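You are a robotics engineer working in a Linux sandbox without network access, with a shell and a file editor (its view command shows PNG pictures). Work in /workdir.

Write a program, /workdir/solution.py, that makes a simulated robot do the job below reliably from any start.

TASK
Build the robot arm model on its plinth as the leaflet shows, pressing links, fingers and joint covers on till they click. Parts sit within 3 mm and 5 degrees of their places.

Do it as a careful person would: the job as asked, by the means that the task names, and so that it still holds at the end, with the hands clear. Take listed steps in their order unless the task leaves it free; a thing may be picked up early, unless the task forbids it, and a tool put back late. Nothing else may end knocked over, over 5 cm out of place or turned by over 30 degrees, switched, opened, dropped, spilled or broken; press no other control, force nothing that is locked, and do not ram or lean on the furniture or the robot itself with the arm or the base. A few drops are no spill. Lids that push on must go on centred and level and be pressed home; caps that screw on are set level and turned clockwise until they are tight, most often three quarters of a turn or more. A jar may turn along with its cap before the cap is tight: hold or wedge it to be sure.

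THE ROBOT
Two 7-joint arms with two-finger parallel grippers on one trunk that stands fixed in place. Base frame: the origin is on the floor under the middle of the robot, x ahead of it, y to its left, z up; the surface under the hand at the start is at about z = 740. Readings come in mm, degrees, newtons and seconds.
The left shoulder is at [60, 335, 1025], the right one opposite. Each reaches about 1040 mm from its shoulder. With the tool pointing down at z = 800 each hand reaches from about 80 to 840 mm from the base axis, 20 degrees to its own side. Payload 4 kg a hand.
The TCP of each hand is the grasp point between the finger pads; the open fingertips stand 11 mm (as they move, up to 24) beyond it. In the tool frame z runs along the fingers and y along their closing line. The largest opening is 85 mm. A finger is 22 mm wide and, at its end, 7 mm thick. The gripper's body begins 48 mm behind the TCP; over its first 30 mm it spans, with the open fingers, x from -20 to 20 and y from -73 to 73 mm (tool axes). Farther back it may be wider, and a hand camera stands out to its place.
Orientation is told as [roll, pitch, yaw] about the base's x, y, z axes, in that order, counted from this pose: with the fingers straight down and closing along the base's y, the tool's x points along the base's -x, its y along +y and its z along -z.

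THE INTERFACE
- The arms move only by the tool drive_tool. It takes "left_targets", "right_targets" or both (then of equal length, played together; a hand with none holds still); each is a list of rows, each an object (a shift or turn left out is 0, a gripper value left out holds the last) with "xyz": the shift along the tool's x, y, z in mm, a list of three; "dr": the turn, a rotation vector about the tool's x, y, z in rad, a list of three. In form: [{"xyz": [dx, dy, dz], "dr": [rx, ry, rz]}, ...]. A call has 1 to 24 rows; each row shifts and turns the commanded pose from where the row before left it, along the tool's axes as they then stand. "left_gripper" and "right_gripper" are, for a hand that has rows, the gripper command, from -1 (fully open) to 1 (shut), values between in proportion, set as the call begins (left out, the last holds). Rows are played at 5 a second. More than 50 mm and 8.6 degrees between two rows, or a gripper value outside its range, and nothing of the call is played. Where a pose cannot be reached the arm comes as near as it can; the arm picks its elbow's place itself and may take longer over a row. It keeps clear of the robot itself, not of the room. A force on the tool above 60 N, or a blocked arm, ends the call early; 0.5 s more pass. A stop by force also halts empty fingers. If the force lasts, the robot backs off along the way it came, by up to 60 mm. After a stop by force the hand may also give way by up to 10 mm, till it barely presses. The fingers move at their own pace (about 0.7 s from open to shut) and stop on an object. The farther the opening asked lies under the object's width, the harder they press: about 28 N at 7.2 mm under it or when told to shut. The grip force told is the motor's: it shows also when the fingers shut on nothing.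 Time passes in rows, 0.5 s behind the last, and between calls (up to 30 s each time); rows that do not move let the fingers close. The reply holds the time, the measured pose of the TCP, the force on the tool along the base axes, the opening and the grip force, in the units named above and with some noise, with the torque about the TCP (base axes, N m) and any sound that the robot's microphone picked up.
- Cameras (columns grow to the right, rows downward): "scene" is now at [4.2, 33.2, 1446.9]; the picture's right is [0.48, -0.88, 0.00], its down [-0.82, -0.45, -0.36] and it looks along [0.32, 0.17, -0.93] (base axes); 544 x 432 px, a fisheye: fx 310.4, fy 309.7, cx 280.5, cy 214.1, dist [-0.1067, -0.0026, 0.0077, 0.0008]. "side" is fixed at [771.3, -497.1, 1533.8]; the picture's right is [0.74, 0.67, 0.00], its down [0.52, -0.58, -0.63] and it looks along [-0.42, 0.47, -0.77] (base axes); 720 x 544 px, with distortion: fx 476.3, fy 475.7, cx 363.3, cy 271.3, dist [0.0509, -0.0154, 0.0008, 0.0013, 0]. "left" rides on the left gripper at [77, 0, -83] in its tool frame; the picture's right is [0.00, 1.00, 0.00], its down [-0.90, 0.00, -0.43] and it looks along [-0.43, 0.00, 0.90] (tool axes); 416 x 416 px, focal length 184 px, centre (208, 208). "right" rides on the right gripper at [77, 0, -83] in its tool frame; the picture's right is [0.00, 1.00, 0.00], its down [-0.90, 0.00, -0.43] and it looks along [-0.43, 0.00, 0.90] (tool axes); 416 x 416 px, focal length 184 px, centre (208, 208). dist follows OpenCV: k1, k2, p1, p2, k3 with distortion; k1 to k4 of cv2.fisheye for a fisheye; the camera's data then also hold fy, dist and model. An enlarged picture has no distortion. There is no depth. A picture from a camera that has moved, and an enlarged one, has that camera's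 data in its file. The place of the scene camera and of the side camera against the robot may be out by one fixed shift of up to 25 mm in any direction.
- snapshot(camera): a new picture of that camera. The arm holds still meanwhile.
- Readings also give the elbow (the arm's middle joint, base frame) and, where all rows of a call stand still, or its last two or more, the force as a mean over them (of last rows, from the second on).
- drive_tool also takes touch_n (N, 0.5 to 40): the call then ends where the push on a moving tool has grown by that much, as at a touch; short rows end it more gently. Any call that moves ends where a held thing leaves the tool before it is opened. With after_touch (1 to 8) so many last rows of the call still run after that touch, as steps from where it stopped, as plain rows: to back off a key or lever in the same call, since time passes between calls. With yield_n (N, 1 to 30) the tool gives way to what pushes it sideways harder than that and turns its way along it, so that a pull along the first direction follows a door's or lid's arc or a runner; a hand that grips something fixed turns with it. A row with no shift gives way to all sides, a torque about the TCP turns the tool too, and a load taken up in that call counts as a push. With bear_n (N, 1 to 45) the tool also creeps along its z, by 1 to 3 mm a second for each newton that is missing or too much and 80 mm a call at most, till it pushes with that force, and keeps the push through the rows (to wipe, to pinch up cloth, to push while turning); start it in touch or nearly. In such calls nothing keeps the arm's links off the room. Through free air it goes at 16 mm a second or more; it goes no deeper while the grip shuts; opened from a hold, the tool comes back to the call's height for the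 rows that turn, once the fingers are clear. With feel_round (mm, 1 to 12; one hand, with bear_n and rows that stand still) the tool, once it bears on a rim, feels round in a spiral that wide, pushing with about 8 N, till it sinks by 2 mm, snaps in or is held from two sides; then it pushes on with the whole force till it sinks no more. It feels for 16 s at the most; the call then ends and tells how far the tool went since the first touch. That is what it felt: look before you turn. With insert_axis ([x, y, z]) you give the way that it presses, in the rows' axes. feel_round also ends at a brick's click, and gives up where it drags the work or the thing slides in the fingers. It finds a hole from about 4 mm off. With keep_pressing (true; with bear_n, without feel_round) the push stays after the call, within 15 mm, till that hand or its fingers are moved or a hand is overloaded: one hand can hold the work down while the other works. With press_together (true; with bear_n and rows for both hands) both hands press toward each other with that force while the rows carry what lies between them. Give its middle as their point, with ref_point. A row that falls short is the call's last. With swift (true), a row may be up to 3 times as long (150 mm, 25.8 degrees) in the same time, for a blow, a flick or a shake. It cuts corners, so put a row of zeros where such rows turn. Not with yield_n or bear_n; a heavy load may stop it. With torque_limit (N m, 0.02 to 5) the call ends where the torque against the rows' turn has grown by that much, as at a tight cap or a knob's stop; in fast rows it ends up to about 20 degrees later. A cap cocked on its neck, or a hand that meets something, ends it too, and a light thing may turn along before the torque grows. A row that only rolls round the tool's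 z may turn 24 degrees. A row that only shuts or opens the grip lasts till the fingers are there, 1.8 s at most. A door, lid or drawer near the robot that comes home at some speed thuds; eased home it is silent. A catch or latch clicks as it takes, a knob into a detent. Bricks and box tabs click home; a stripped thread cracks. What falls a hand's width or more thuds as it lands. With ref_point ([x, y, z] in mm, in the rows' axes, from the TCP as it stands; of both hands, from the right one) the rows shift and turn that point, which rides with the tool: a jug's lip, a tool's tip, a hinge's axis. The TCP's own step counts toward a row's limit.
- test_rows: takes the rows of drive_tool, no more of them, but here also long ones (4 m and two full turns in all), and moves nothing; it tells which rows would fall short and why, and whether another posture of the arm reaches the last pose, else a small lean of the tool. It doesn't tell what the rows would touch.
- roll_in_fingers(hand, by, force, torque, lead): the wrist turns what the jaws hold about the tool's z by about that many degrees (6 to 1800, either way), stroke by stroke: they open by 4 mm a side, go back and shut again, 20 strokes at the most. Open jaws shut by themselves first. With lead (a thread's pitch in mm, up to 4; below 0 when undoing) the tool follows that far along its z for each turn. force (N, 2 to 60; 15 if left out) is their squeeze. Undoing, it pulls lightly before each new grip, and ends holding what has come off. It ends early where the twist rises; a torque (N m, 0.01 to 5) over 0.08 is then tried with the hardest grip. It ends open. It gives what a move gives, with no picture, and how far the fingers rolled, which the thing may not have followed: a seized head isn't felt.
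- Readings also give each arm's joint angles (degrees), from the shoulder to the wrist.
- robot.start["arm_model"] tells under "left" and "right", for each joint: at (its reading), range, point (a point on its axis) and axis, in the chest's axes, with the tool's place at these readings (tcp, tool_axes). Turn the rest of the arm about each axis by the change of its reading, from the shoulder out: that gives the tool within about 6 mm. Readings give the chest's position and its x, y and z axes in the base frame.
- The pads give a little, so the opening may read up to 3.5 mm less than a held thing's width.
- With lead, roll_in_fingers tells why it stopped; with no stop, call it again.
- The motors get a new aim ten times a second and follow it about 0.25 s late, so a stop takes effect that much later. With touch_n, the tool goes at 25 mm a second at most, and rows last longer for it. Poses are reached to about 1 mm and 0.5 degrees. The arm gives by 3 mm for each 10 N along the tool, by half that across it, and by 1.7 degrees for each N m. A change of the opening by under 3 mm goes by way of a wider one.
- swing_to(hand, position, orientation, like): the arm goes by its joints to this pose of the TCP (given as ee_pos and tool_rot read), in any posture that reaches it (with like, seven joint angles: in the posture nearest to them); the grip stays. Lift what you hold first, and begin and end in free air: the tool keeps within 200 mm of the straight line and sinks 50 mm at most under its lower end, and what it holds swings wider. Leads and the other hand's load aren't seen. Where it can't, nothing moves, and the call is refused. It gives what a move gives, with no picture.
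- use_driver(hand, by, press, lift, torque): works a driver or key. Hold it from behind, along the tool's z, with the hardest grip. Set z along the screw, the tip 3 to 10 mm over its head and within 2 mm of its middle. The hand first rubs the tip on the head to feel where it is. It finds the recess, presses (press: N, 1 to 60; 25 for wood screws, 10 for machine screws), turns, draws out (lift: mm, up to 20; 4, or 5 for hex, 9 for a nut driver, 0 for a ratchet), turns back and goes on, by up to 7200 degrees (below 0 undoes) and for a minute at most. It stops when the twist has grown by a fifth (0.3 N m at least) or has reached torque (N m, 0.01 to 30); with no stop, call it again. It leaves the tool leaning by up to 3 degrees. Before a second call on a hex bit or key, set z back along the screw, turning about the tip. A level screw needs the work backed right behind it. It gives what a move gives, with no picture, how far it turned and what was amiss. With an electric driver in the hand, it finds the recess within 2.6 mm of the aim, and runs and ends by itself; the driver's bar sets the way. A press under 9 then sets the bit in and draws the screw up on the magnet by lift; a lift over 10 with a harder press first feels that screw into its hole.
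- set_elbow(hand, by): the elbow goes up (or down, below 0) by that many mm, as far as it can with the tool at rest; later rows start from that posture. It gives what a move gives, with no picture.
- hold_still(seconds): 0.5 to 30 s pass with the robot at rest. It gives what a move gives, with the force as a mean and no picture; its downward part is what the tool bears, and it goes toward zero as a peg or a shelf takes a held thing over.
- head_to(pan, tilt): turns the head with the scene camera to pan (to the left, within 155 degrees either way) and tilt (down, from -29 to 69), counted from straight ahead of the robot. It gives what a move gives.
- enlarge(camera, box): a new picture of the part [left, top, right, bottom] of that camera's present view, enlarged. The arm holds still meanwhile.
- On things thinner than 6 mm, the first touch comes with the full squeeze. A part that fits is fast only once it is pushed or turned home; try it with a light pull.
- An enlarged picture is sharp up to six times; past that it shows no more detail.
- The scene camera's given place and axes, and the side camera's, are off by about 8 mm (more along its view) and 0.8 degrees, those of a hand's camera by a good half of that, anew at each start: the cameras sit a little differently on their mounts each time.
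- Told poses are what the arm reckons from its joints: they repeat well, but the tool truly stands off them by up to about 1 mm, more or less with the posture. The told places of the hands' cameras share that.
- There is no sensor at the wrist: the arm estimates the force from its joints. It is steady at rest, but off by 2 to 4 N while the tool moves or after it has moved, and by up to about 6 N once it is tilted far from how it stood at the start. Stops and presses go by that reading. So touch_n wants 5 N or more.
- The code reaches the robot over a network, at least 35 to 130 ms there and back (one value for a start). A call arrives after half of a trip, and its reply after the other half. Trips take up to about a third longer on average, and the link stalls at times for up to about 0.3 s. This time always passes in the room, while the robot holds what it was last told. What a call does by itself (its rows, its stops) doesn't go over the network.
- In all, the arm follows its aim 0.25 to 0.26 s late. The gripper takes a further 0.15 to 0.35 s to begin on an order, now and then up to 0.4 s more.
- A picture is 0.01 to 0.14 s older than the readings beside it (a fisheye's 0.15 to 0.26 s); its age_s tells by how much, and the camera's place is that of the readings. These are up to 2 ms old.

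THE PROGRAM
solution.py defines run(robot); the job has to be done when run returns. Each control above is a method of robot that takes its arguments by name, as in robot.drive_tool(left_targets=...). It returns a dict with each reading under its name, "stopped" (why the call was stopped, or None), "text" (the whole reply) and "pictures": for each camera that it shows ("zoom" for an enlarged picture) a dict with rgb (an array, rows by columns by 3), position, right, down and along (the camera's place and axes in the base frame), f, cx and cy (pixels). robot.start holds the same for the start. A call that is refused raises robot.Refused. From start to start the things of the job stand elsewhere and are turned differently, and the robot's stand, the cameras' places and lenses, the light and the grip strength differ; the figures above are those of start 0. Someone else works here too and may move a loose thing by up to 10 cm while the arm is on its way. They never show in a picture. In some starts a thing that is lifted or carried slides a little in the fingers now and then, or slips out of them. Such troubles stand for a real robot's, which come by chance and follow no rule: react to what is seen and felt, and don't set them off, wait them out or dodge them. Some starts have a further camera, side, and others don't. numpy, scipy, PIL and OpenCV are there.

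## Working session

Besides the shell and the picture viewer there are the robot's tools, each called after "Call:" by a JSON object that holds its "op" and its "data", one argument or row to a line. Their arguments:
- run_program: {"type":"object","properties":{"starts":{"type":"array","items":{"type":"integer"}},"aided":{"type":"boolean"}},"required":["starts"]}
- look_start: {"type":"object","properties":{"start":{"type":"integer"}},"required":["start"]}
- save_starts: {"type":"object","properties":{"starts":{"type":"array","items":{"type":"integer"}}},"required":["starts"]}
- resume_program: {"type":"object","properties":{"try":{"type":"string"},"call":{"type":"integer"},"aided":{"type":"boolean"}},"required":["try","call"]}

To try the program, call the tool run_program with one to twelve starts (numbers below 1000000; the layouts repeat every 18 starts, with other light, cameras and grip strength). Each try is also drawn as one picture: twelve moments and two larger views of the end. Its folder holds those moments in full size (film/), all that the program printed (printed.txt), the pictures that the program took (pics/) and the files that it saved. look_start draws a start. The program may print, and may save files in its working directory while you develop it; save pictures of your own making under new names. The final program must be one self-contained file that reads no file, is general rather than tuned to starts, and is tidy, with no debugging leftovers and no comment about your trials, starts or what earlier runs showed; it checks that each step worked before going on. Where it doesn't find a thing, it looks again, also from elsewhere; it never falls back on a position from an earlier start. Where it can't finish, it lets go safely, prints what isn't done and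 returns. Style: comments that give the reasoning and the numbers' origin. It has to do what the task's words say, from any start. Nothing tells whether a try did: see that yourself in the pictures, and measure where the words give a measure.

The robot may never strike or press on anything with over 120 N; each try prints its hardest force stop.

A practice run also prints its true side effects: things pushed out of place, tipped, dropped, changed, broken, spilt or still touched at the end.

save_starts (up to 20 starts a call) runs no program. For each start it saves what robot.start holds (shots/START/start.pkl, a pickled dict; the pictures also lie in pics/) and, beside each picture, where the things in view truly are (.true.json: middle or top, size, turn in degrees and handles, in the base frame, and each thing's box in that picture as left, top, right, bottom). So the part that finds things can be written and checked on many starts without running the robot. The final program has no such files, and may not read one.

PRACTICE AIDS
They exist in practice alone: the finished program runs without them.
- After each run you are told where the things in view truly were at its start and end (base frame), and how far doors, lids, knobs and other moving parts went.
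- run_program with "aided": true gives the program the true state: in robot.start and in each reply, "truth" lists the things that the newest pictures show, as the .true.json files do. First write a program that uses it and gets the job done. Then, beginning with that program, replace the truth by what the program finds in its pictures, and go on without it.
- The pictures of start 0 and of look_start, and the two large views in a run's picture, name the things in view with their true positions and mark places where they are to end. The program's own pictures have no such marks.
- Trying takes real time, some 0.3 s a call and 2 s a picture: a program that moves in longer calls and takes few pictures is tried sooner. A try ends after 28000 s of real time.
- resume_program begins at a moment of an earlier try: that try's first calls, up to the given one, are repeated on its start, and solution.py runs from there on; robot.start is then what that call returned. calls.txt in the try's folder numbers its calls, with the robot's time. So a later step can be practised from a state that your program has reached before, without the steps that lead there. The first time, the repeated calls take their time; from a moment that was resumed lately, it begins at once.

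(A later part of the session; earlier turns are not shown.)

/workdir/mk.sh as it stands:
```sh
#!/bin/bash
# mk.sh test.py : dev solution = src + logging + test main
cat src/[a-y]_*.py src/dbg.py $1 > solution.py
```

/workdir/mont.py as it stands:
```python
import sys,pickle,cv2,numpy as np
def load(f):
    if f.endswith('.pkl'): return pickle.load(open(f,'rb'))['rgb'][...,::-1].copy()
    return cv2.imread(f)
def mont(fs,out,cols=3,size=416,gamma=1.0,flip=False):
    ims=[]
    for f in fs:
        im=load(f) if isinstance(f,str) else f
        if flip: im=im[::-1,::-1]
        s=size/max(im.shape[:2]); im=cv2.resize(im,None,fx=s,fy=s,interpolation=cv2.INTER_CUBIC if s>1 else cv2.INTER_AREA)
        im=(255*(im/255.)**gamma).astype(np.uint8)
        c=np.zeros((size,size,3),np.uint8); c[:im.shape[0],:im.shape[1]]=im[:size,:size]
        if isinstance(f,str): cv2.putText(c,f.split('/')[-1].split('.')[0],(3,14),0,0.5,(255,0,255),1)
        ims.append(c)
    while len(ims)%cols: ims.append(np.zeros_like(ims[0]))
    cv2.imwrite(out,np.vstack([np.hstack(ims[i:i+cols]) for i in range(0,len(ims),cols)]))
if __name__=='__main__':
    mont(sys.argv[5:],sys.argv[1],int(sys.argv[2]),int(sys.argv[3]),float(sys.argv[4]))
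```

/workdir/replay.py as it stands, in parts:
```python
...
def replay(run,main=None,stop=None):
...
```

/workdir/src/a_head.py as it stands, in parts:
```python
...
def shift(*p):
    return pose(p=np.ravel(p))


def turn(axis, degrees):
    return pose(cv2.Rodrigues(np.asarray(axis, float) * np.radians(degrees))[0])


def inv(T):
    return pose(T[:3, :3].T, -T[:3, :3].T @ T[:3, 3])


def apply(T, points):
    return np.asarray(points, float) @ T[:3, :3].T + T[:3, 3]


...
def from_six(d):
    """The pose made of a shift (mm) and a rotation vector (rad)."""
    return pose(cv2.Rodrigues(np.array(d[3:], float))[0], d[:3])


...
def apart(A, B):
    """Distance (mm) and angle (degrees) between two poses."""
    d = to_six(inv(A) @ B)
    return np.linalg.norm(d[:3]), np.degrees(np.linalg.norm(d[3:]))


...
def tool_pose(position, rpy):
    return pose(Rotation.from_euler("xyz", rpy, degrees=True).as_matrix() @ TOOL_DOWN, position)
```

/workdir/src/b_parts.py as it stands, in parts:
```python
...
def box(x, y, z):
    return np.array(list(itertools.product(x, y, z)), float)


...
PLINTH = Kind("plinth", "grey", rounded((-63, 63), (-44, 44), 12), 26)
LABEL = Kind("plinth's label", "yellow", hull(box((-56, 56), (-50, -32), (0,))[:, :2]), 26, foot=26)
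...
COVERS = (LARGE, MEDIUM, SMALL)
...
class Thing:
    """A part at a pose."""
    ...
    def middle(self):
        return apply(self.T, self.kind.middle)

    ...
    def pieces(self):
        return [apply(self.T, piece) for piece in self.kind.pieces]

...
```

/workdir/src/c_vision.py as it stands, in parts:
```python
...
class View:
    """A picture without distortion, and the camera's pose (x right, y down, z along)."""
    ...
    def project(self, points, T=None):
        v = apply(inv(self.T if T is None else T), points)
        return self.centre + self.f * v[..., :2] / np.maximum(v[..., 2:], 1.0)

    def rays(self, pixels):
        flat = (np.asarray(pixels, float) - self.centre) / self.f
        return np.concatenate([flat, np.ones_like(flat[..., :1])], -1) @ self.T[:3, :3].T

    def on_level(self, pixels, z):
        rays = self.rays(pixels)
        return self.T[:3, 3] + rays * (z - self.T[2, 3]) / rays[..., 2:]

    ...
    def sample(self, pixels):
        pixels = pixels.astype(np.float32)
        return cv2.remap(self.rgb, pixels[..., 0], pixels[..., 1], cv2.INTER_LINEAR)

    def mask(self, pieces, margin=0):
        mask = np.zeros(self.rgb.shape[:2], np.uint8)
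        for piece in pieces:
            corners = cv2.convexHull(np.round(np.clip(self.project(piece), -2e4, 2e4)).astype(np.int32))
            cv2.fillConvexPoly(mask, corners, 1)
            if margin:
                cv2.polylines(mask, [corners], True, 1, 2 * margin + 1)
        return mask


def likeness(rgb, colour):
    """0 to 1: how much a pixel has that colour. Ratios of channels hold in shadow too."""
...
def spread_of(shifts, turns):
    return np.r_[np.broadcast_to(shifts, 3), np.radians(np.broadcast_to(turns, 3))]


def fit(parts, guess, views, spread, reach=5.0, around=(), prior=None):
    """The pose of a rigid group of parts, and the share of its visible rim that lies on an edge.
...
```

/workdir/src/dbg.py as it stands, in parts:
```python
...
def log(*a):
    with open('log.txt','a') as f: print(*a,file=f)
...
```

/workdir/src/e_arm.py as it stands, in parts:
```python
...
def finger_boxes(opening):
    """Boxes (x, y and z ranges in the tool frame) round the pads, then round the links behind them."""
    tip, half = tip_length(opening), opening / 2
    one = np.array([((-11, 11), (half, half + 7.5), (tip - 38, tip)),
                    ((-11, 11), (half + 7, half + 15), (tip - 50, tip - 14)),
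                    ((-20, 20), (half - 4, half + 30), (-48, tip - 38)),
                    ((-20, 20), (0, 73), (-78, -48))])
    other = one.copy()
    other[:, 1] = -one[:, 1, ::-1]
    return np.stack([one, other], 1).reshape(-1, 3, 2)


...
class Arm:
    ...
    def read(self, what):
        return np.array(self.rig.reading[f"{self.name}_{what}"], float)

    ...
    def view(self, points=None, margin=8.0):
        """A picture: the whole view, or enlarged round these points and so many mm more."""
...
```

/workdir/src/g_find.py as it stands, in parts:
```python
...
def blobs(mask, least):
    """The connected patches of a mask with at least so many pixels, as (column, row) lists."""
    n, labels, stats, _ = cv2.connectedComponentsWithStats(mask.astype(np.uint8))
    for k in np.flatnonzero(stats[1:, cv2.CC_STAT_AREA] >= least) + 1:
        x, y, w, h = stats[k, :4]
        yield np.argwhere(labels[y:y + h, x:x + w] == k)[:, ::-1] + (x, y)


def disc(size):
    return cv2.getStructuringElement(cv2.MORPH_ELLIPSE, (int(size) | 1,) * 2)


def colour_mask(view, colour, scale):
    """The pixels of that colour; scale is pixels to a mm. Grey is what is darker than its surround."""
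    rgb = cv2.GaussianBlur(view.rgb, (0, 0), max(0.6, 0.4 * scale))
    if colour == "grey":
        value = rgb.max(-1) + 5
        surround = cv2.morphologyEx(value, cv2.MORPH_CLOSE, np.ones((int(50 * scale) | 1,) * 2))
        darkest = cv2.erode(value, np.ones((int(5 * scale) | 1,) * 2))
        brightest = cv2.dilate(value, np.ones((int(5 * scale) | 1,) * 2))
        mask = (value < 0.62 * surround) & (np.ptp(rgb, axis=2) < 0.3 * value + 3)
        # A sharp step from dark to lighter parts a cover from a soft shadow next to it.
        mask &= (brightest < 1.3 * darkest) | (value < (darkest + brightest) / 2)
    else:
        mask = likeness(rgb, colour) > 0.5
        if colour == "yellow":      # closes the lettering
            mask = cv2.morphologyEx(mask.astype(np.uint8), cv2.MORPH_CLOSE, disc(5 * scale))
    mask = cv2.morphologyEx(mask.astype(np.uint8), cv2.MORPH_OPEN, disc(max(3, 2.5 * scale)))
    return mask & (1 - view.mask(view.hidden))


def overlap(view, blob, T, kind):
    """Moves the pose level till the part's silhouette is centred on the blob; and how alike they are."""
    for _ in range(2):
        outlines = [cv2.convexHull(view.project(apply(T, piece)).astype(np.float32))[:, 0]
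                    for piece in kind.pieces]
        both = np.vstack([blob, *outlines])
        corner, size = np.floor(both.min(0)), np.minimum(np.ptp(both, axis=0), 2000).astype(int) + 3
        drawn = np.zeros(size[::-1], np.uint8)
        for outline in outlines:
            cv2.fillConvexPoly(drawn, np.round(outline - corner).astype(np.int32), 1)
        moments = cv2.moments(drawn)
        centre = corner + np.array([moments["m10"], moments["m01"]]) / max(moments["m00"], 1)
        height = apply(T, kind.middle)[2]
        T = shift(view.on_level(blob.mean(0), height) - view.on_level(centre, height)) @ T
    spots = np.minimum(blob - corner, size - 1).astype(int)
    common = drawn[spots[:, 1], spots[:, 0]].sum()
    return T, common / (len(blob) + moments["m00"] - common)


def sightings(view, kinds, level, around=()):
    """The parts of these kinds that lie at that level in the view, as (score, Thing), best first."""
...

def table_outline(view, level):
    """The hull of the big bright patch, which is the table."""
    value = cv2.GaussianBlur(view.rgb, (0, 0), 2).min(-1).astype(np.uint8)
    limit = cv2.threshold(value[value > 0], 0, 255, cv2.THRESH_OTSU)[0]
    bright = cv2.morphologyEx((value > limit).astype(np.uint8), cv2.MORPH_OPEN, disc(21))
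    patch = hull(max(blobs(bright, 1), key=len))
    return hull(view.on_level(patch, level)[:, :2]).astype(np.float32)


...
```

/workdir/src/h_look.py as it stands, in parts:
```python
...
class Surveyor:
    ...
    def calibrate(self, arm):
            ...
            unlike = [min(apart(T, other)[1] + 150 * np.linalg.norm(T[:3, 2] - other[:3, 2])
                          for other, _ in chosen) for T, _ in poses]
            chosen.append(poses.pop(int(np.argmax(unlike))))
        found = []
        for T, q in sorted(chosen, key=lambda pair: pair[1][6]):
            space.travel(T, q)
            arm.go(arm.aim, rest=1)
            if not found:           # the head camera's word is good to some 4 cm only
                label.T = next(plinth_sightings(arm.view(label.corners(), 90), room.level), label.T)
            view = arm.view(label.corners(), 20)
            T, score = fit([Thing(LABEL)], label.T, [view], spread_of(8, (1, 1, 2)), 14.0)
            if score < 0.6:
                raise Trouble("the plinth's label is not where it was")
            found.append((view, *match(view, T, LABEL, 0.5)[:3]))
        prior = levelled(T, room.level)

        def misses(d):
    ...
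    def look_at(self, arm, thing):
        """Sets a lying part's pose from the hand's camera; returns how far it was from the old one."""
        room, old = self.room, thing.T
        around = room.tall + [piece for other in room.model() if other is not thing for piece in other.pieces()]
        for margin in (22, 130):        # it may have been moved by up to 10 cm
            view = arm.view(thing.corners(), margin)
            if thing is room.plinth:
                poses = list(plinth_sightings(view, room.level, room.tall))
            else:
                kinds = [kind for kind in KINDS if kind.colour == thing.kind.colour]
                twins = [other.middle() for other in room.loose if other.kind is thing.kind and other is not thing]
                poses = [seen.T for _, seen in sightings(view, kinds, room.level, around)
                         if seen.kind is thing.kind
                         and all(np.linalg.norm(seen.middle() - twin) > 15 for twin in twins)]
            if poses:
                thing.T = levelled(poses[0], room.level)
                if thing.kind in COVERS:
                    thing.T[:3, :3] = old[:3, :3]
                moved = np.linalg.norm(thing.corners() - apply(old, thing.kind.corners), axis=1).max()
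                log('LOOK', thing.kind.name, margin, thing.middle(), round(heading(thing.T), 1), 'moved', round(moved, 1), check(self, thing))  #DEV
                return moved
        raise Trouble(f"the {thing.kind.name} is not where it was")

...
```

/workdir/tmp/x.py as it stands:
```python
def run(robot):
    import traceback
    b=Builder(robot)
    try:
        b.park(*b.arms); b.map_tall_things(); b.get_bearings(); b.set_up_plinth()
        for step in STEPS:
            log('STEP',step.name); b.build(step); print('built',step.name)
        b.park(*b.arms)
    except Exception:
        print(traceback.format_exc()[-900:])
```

View /workdir/tmp/a.png

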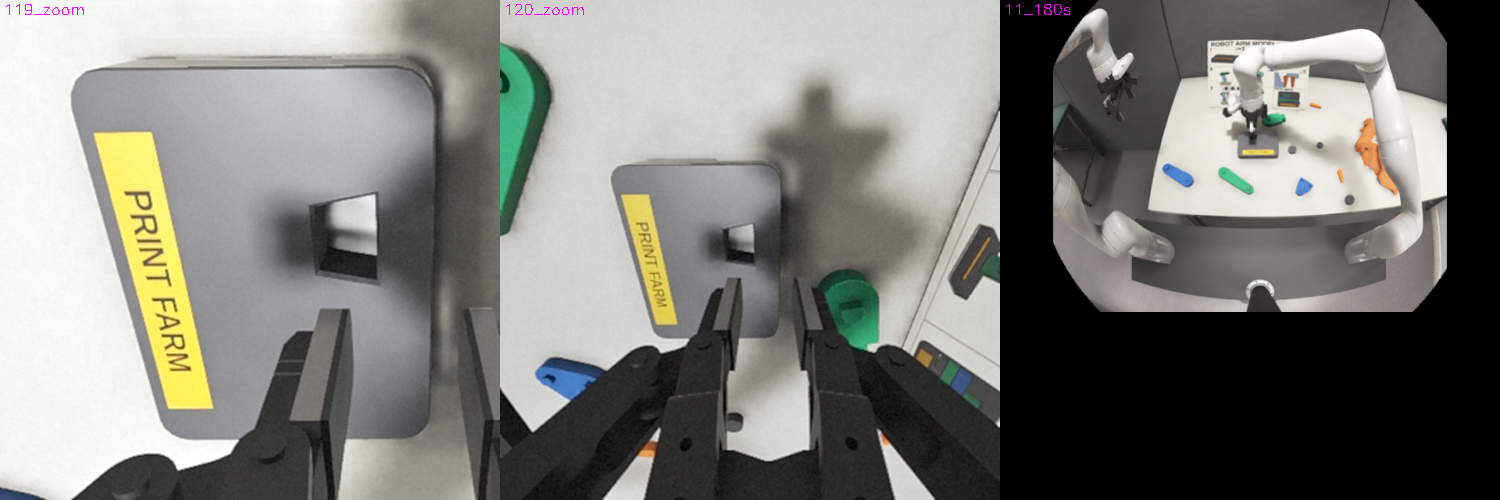

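```bash
cd /workdir; cat > tmp/t.py <<'E'
import sys; sys.path.insert(0,'/workdir')
from replay import *
from mont import mont
g,fr=replay('runs/011_start0',stop=95)
globals().update({k:v for k,v in g.items() if k[0]!='_'})
v=fr['look_at']['view']; th=fr['look_at']['thing']
scale=v.f/abs(v.T[2,3]-740)
m=colour_mask(v,'yellow',scale); im=v.rgb[...,::-1].astype(np.uint8).copy(); im[v.mask(v.hidden)>0]//=2; im[m>0]=(0,0,255)
print(scale,[len(b) for b in blobs(m,100)],v.mask(Thing(LABEL,th.T).pieces()).sum(),sightings(v,[LABEL],740))
mont([im],'tmp/a.png',1,500)
E
python3 tmp/t.py
```

```text
END call 95: enlarge vs enlarge
2.3140045075964313 [9877] 10055 [(np.float64(0.7412865964366446), <s.Thing object at 0x7f34bad79190>)]
```

View /workdir/tmp/a.png

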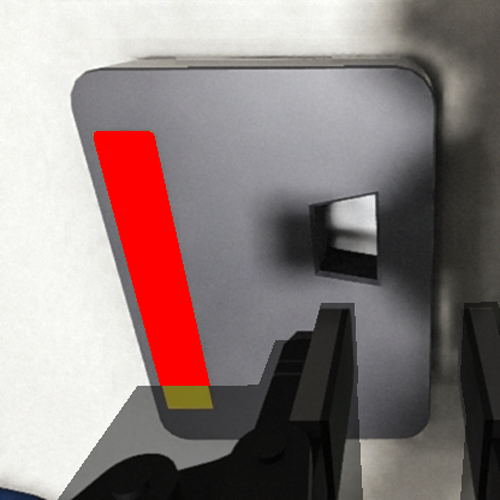

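```bash
cd /workdir; python3 - <<'E'
s=open('src/c_vision.py').read()
s=s.replace('''        for piece in pieces:
            corners = cv2.convexHull(np.round(np.clip(self.project(piece), -2e4, 2e4)).astype(np.int32))
''','''        for piece in pieces:
            depth = apply(inv(self.T), piece)[:, 2] - 15        # what is nearer than that is cut off
            front, back = piece[depth > 0, None], piece[depth <= 0]
            if not len(front):
                continue
            share = depth[depth > 0, None] / (depth[depth > 0, None] - depth[depth <= 0])
            cut = np.concatenate([front, front + share[..., None] * (back - front)], 1).reshape(-1, 3)
            corners = cv2.convexHull(np.round(np.clip(self.project(cut), -1e6, 1e6)).astype(np.int32))
''')
open('src/c_vision.py','w').write(s)

s=open('src/e_arm.py').read()
s=s.replace('''                    ((-20, 20), (half - 4, half + 30), (-48, tip - 38)),
                    ((-20, 20), (0, 73), (-78, -48))])''','''                    ((-20, 20), (half - 4, half + 15), (-48, tip - 38)),
                    ((-14, 14), (half + 15, half + 33), (-48, tip - 44)),
                    ((-20, 20), (0, 73), (-78, -48))])''')
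open('src/e_arm.py','w').write(s)

s=open('src/g_find.py').read()
a=s.index('def overlap'); b=s.index('def table_outline')
s=s[:a]+'''def overlap(view, blob, T, kind, visible):
    """Moves the pose level till the part's silhouette is centred on the blob; and how alike they are."""
    reach = int(2.5 * kind.radius * view.scale(apply(T, kind.middle)))
    (left, top), (right, bottom) = np.maximum(blob.min(0) - reach, 0), blob.max(0) + reach
    visible, height = visible[top:bottom, left:right], apply(T, kind.middle)[2]
    for _ in range(3):
        drawn = np.zeros_like(visible)
        for piece in kind.pieces:
            outline = np.round(view.project(apply(T, piece)) - (left, top)).astype(np.int32)
            cv2.fillConvexPoly(drawn, cv2.convexHull(outline), 1)
        moments = cv2.moments(drawn & visible)
        if not moments["m00"]:
            return T, 0.0
        centre = np.array([moments["m10"], moments["m01"]]) / moments["m00"] + (left, top)
        T = shift(view.on_level(blob.mean(0), height) - view.on_level(centre, height)) @ T
    common = drawn[blob[:, 1] - top, blob[:, 0] - left].sum()
    return T, common / (len(blob) + moments["m00"] - common)


def sightings(view, kinds, level, around=()):
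    """The parts of these kinds that lie at that level in the view, as (score, Thing), best first."""
    scale = view.f / abs(view.T[2, 3] - level)
    visible = 1 - view.mask([*view.hidden, *around], 1)
    found = []
    for colour in {kind.colour for kind in kinds}:
        for blob in blobs(colour_mask(view, colour, scale) & visible, 100 * scale ** 2):
            if view.rays(blob.mean(0))[2] > -0.3:       # too near the horizon to be on the table
                continue
            rated = []
            for kind in (kind for kind in kinds if kind.colour == colour):
                spot = shift(view.on_level(blob.mean(0), level + kind.middle[2]))
                poses = [spot @ turn(Z, yaw) @ shift(-kind.middle)
                         for yaw in ([0] if kind in COVERS else range(0, 360, 10))]
                if not 0.55 < len(blob) / (view.mask(Thing(kind, poses[0]).pieces()).sum() + 1) < 1.7:
                    continue
                tried = sorted((overlap(view, blob, T, kind, visible) for T in poses), key=lambda t: -t[1])
                end_for_end = [t for t in tried if apart(t[0], tried[0][0])[1] > 50]
                for T, alike in tried[:1] + end_for_end[:1]:
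                    if alike > 0.6:
                        T, score = fit([Thing(kind)], T, [view], spread_of((5, 5, 0.5), (0.2, 0.2, 8)), 4.0, around)
                        rated.append((score + overlap(view, blob, T, kind, visible)[1] - 1, Thing(kind, T)))
            found += sorted(rated, key=lambda pair: -pair[0])[:1]
    return sorted((pair for pair in found if pair[0] > 0.3), key=lambda pair: -pair[0])


def plinth_sightings(view, level, around=(), like=None):
    """The poses of the plinth that go with the labels in the view.

    A label looks the same end for end. It is taken as turned like the given pose, or else so
    that the plinth's dark top lies behind it.
    """
    for _, label in sightings(view, [LABEL], level, around):
        both = [label.T, label.T @ shift(LABEL.middle) @ turn(Z, 180) @ shift(-LABEL.middle)]
        top = box((-65, -45, 45, 65), (-15, 10, 40), (PLINTH.thick,))
        values = [view.sample(view.project(apply(T, top))[None]).max(-1).mean() for T in both]
        if like is not None:
            yield min(both, key=lambda T: apart(T, like)[1])
        elif min(values) < 0.8 * max(values):
            yield both[np.argmin(values)]


'''+s[b:]
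s=s.replace('''    mask = cv2.morphologyEx(mask.astype(np.uint8), cv2.MORPH_OPEN, disc(max(3, 2.5 * scale)))
    return mask & (1 - view.mask(view.hidden))''','''    return cv2.morphologyEx(mask.astype(np.uint8), cv2.MORPH_OPEN, disc(max(3, 2.5 * scale)))''')
open('src/g_find.py','w').write(s)
s=open('src/h_look.py').read()
s=s.replace("plinth_sightings(view, room.level, room.tall))","plinth_sightings(view, room.level, room.tall, old))")
s=s.replace("                label.T = next(plinth_sightings(arm.view(label.corners(), 90), room.level), label.T)","                view = arm.view(label.corners(), 90)\n                label.T = next(plinth_sightings(view, room.level, room.tall, label.T), label.T)")
open('src/h_look.py','w').write(s)
E
cat > tmp/t.py <<'E'
import sys; sys.path.insert(0,'/workdir')
from replay import *
from mont import mont
import time; t=time.time()
g,fr=replay('runs/011_start0',stop=95); print(time.time()-t)
globals().update({k:v for k,v in g.items() if k[0]!='_'})
print(open('/tmp/rp/log.txt').read()[-600:])
ims=[]
s=pickle.load(open('shots/0/start.pkl','rb'))
mount=inv(tool_pose(s['right_ee_pos'],s['right_tool_rot']))@View(s['pictures']['right']).told
import json
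def loadpic(f):
    d=json.load(open(f+'.json')); d['rgb']=cv2.imread(f+'.png')[...,::-1].copy(); return d
for f,w in (('runs/011_start0/pics/120_zoom',25.6),('runs/010_start0/pics/026_right',85)):
    v=View(loadpic(f),from_six([-.6,-.3,7.2,.002,.002,.003])); im=(255*(v.rgb[...,::-1]/255)**.5).astype(np.uint8).copy()
    m=v.mask([apply(v.told@inv(mount),box(*r)) for r in finger_boxes(w)])
    cv2.drawContours(im,cv2.findContours(m,cv2.RETR_LIST,cv2.CHAIN_APPROX_NONE)[0],-1,(0,0,255)); ims.append(im)
mont(ims,'tmp/a.png',2,600)
E
python3 tmp/t.py
```

```text
END call 95: drive_tool vs enlarge
9.023300647735596
   739.76] 180.0
CARRY plinth right 180 0 [475.51   7.26 752.94] -> [545.    75.   752.76] -91
   #91 172.2 swing r 0  [537.7, -231.6, 979.8] [0.2, 0.3, -89.0] F [-0.5, -0.6, 0.0] w 85.1 0.1 q [-15, 34, -44, 82, 24, 73, 60]  
   #92 174.8 swing r 0  [521.4, 26.1, 845.6] [-0.1, 0.0, -89.6] F [-0.6, -1.6, 0.3] w 85.1 0.0 q [17, 56, -45, 71, 39, 69, 28]  
   #93 176.4 drive r 1 {'right_gripper': 0.39} [521.7, 25.9, 845.7] [-0.1, 0.0, -89.6] F [-0.6, -1.2, 0.2] w 25.6 0.0 q [17, 56, -45, 71, 39, 69, 28]  
LOOK plinth 22 [474.96   7.63 752.76] -89.3 moved 0.8 TRUTH d [-1.04  0.63] yaw -89.0 tilt 0
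```

View /workdir/tmp/a.png

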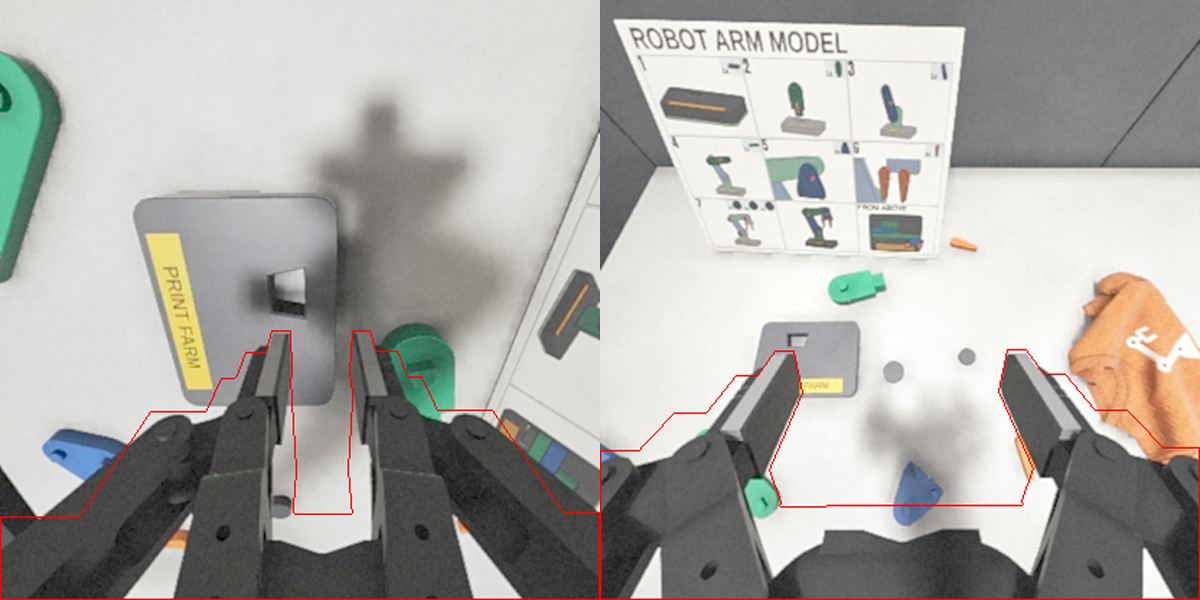

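```bash
cd /workdir; ./mk.sh tmp/x.py
```

```text
(no output)
```

Call:
{"op": "run_program", "data": {
  "starts": [0,1],
  "aided": true
}}

```text
start 0: the program ran to its end; ended at 331 s after 185 calls; force stops 0; side effects: model post is still touched; picture: runs/012_start0/film.png
truly, at the start (base frame, mm): model plinth middle [476.0, 7.0, 753.0], turned -89.0 degrees; shoulder post middle [599.0, -57.0, 755.0], turned 15.0 degrees; upper arm link middle [349.0, 302.0, 753.0], turned -47.0 degrees; forearm link middle [330.0, 85.0, 752.0], turned -136.0 degrees; gripper body middle [302.0, -147.0, 751.0], turned 51.0 degrees; gripper finger middle [690.0, -250.0, 746.0], turned -21.0 degrees; gripper finger middle [346.0, -299.0, 746.0], turned -86.0 degrees; large joint cover middle [250.0, -321.0, 746.0], turned 21.0 degrees; medium joint cover middle [457.0, -121.0, 746.0], turned 99.0 degrees; small joint cover middle [481.0, -234.0, 746.0], turned -62.0 degrees; robot model leaflet middle [765.0, 7.0, 873.0], turned -92.0 degrees
truly, at the end (base frame, mm): model plinth middle [545.0, 74.0, 753.0], turned -180.0 degrees; shoulder post middle [564.0, 54.0, 819.0], turned -179.0 degrees; upper arm link middle [349.0, 302.0, 753.0], turned -47.0 degrees; forearm link middle [330.0, 85.0, 752.0], turned -136.0 degrees; gripper body middle [302.0, -147.0, 751.0], turned 51.0 degrees; gripper finger middle [690.0, -250.0, 746.0], turned -21.0 degrees; gripper finger middle [346.0, -299.0, 746.0], turned -86.0 degrees; large joint cover middle [250.0, -321.0, 746.0], turned 21.0 degrees; medium joint cover middle [457.0, -121.0, 746.0], turned 99.0 degrees; small joint cover middle [481.0, -234.0, 746.0], turned -62.0 degrees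; robot model leaflet middle [765.0, 7.0, 873.0], turned -92.0 degrees; orange t-shirt middle [453.0, -516.0, 756.0], its own corners (two of the hem, then the upper outer ends) [[313.0, -607.0, 742.0], [425.0, -479.0, 741.0], [474.0, -484.0, 745.0], [256.0, -537.0, 749.0]], the middle of its top edge [442.0, -410.0, 743.0], 33% lying open
Traceback (most recent call last):
  File "solution.py", line 1561, in run
    log('STEP',step.name); b.build(step); print('built',step.name)
                           ~~~~~~~^^^^^^
  File "solution.py", line 1497, in build
    raise Trouble(f"the {step.name} does not go home")
<run_path>.Trouble: the shoulder post does not go home

start 1: the program ran to its end; ended at 279 s after 177 calls; force stops 0; side effects: model post is still touched; picture: runs/012_start1/film.png
truly, at the start (base frame, mm): model plinth middle [545.0, 96.0, 753.0], turned -144.0 degrees; shoulder post middle [352.0, 45.0, 755.0], turned -103.0 degrees; upper arm link middle [451.0, 333.0, 753.0], turned 135.0 degrees; forearm link middle [603.0, 377.0, 752.0], turned -77.0 degrees; gripper body middle [444.0, -94.0, 751.0], turned -165.0 degrees; gripper finger middle [620.0, -180.0, 746.0], turned -99.0 degrees; gripper finger middle [375.0, -99.0, 746.0], turned 156.0 degrees; large joint cover middle [303.0, -154.0, 746.0], turned -119.0 degrees; medium joint cover middle [409.0, 204.0, 746.0], turned -33.0 degrees; small joint cover middle [507.0, -201.0, 746.0], turned 164.0 degrees; orange t-shirt middle [503.0, -416.0, 756.0], its own corners (two of the hem, then the upper outer ends) [[363.0, -507.0, 742.0], [474.0, -379.0, 741.0], [523.0, -384.0, 745.0], [305.0, -437.0, 749.0]], the middle of its top edge [492.0, -310.0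, 743.0], 33% lying open
truly, at the end (base frame, mm): model plinth middle [529.0, 31.0, 753.0], turned 180.0 degrees; shoulder post middle [545.0, 10.0, 821.0], turned 179.0 degrees; upper arm link middle [451.0, 333.0, 753.0], turned 135.0 degrees; forearm link middle [603.0, 377.0, 752.0], turned -77.0 degrees; gripper body middle [444.0, -94.0, 751.0], turned -165.0 degrees; gripper finger middle [620.0, -180.0, 746.0], turned -99.0 degrees; gripper finger middle [375.0, -99.0, 746.0], turned 156.0 degrees; large joint cover middle [303.0, -154.0, 746.0], turned -119.0 degrees; medium joint cover middle [409.0, 204.0, 746.0], turned -33.0 degrees; small joint cover middle [507.0, -201.0, 746.0], turned 164.0 degrees; robot model leaflet middle [800.0, 23.0, 873.0], turned -90.0 degrees; orange t-shirt middle [503.0, -416.0, 756.0], its own corners (two of the hem, then the upper outer ends) [[363.0, -507.0, 742.0], [474.0, -379.0, 741.0], [523.0, -384.0, 745.0], [305.0, -437.0, 749.0]], the middle of its top edge [492.0, -310.0, 743.0], 33% lying open
Traceback (most recent call last):
  File "solution.py", line 1561, in run
    log('STEP',step.name); b.build(step); print('built',step.name)
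                           ~~~~~~~^^^^^^
  File "solution.py", line 1497, in build
    raise Trouble(f"the {step.name} does not go home")
<run_path>.Trouble: the shoulder post does not go home
```

```bash
cd /workdir && ls && ls src && wc -l src/*.py
```

```text
devlib.py
lib.py
mk.sh
mont.py
pics
rect.py
replay.py
runs
shots
solution.py
src
start0
tmp
a_head.py
b_parts.py
c_vision.py
d_kin.py
dbg.py
e_arm.py
f_room.py
g_find.py
h_look.py
i_move.py
j_build.py
   77 src/a_head.py
  187 src/b_parts.py
  168 src/c_vision.py
   74 src/d_kin.py
   53 src/dbg.py
  140 src/e_arm.py
  168 src/f_room.py
  174 src/g_find.py
  194 src/h_look.py
  116 src/i_move.py
  203 src/j_build.py
 1554 total
```

```bash
cd /workdir && grep -v '^   #' runs/012_start0/log.txt | cut -c1-260 | tail -50; ls runs/012_start0
```

```text
SURVEY [('finger', 690.0, -266.0), ('upper arm', 352.0, 288.0), ('finger', 347.0, -314.0), ('shoulder post', 600.0, -72.0), ('forearm', 332.0, 71.0), ('gripper body', 304.0, -161.0), ('large cover', 250.0, -336.0), ('medium cover', 459.0, -136.0), ('small cove
CAL right [-0.81  0.77  7.15] [0.39 0.15 0.15] level 740.0864399207413 miss [0.22 0.54]
CAL left [-4.26  0.32  1.48] [-0.07 -0.39  0.37] level 739.8412782479595 miss [0.15 0.38]
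SURVEY [('upper arm', 350.0, 302.0), ('finger', 345.0, -298.0), ('shoulder post', 598.0, -57.0), ('forearm', 330.0, 86.0), ('gripper body', 302.0, -146.0), ('finger', 687.0, -250.0), ('large cover', 249.0, -320.0), ('medium cover', 457.0, -121.0), ('small cove
BEARINGS [-0.1 14.9 -3.3] 739.8412782479595
SITE [545.    75.   739.84] 180.0
CARRY plinth right 180 0 [475.49   7.35 752.97] -> [545.    75.   752.84] -91
LOOK plinth 22 [474.83   7.15 752.84] -89.2 moved 1.0 TRUTH d [-1.17  0.15] yaw -89.0 tilt 0
LOOK plinth 22 [544.6   74.84 752.84] -180.0 moved 0.7 TRUTH d [-0.4   0.84] yaw -180.0 tilt 0
STEP shoulder post
LOOK shoulder post 22 [598.99 -57.04 749.84] 14.8 moved 1.8 TRUTH d [-0.01 -0.04] yaw 15.0 tilt 0
MODEL 0.52 [545.57  74.63 740.05] [ 0.01 -0.  ] 179.91 TRUTH d [0.57 0.63] yaw -180.0 tilt 0
LOAD shoulder post 0.99 [-0.3  -2.21  0.13] [-0.09 -0.2   0.06]
LOAD shoulder post 0.98 [0.16 0.3  0.1 ] [ 0.16 -0.18  0.14]
MODEL 0.88 [546.01  74.5  739.73] [0.02 0.06] -179.64 TRUTH d [1.   0.51] yaw -180.0 tilt 0
PRESS -10.0 short 10.1 push 1.7 [] side [ 0.38 10.08 -0.27]
PRESS -1.0 short 0.9 push 1.4 [] side [ 0.35  0.92 -0.37]
PRESS 0.5 short 0.3 push 1.8 [] side [ 0.29  0.28 -0.37]
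PRESS 2.0 short -1.5 push 2.1 [] side [ 0.4  -1.52 -0.37]
PRESS 3.5 short -1.5 push 3.6 [] side [ 0.44 -1.52 -0.47]
PRESS 5.0 short -1.6 push 7.1 [] side [ 0.34 -1.53 -0.48]
PRESS 6.5 short -1.6 push 8.4 [] side [ 0.38 -1.49 -0.48]
PRESS 8.0 short -1.7 push 11.2 [] side [ 0.39 -1.5  -0.59]
PRESS 9.5 short -1.7 push 12.5 [] side [ 0.39 -1.46 -0.7 ]
PRESS 11.0 short -1.8 push 15.5 [] side [ 0.29 -1.47 -0.81]
LOAD shoulder post 0.98 [-0.1   0.13 -0.06] [-0.59  0.04  0.14]
LOAD shoulder post 0.99 [-0.   -0.44 -0.15] [-0.12  0.   -0.17]
MODEL 0.96 [545.92  74.23 739.09] [-0.02  0.01] -179.87 TRUTH d [0.91 0.23] yaw -180.0 tilt 0
PRESS -10.0 short 10.4 push 1.0 [] side [ 0.22 10.37 -0.12]
PRESS -1.0 short 1.3 push 3.0 [] side [ 0.06  1.27 -0.22]
PRESS 0.5 short 0.1 push 2.2 [] side [-0.18  0.07 -0.22]
PRESS 2.0 short -1.1 push 2.0 [] side [-0.08 -1.13 -0.22]
PRESS 3.5 short -1.2 push 5.4 [] side [ 0.07 -1.18 -0.23]
PRESS 5.0 short -1.3 push 6.7 [] side [ 0.07 -1.28 -0.23]
PRESS 6.5 short -1.3 push 9.9 [] side [-0.03 -1.19 -0.24]
PRESS 8.0 short -1.4 push 11.5 [] side [ 0.01 -1.25 -0.35]
PRESS 9.5 short -1.5 push 14.7 [] side [ 0.01 -1.26 -0.46]
LOAD shoulder post 0.98 [0.36 0.01 0.04] [-0.68  0.11  0.03]
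LOAD shoulder post 0.96 [-0.43  0.44  0.23] [ 0.11 -0.19  0.08]
MODEL 0.88 [545.75  74.42 739.12] [-0.05 -0.07] -179.82 TRUTH d [0.76 0.4 ] yaw -180.0 tilt 0
PRESS -10.0 short 9.8 push 1.4 [] side [-0.4   9.75 -0.12]
PRESS -1.0 short 1.4 push 4.0 [] side [-0.41  1.4   0.17]
PRESS 0.5 short 0.1 push 3.0 [] side [-0.32  0.05  0.07]
PRESS 2.0 short -0.8 push 5.4 [] side [-0.31 -0.84  0.07]
PRESS 3.5 short -0.8 push 6.6 [] side [-0.36 -0.8   0.07]
PRESS 5.0 short -0.9 push 10.0 [] side [-0.21 -0.85  0.06]
PRESS 6.5 short -0.9 push 11.5 [] side [-0.17 -0.85  0.06]
PRESS 8.0 short -1.0 push 14.5 [] side [-0.27 -0.87 -0.15]
calls.txt
film
film.png
log.txt
pics
printed.txt
rec.pkl
solution.py
v001_model_119.jpg
v001_model_119.pkl
v002_load_121.jpg
v002_load_121.pkl
v003_load_124.jpg
v003_load_124.pkl
v004_model_125.jpg
v004_model_125.pkl
v005_load_144.jpg
v005_load_144.pkl
v006_load_147.jpg
v006_load_147.pkl
v007_model_148.jpg
v007_model_148.pkl
v008_load_166.jpg
v008_load_166.pkl
v009_load_169.jpg
v009_load_169.pkl
v010_model_170.jpg
v010_model_170.pkl
```

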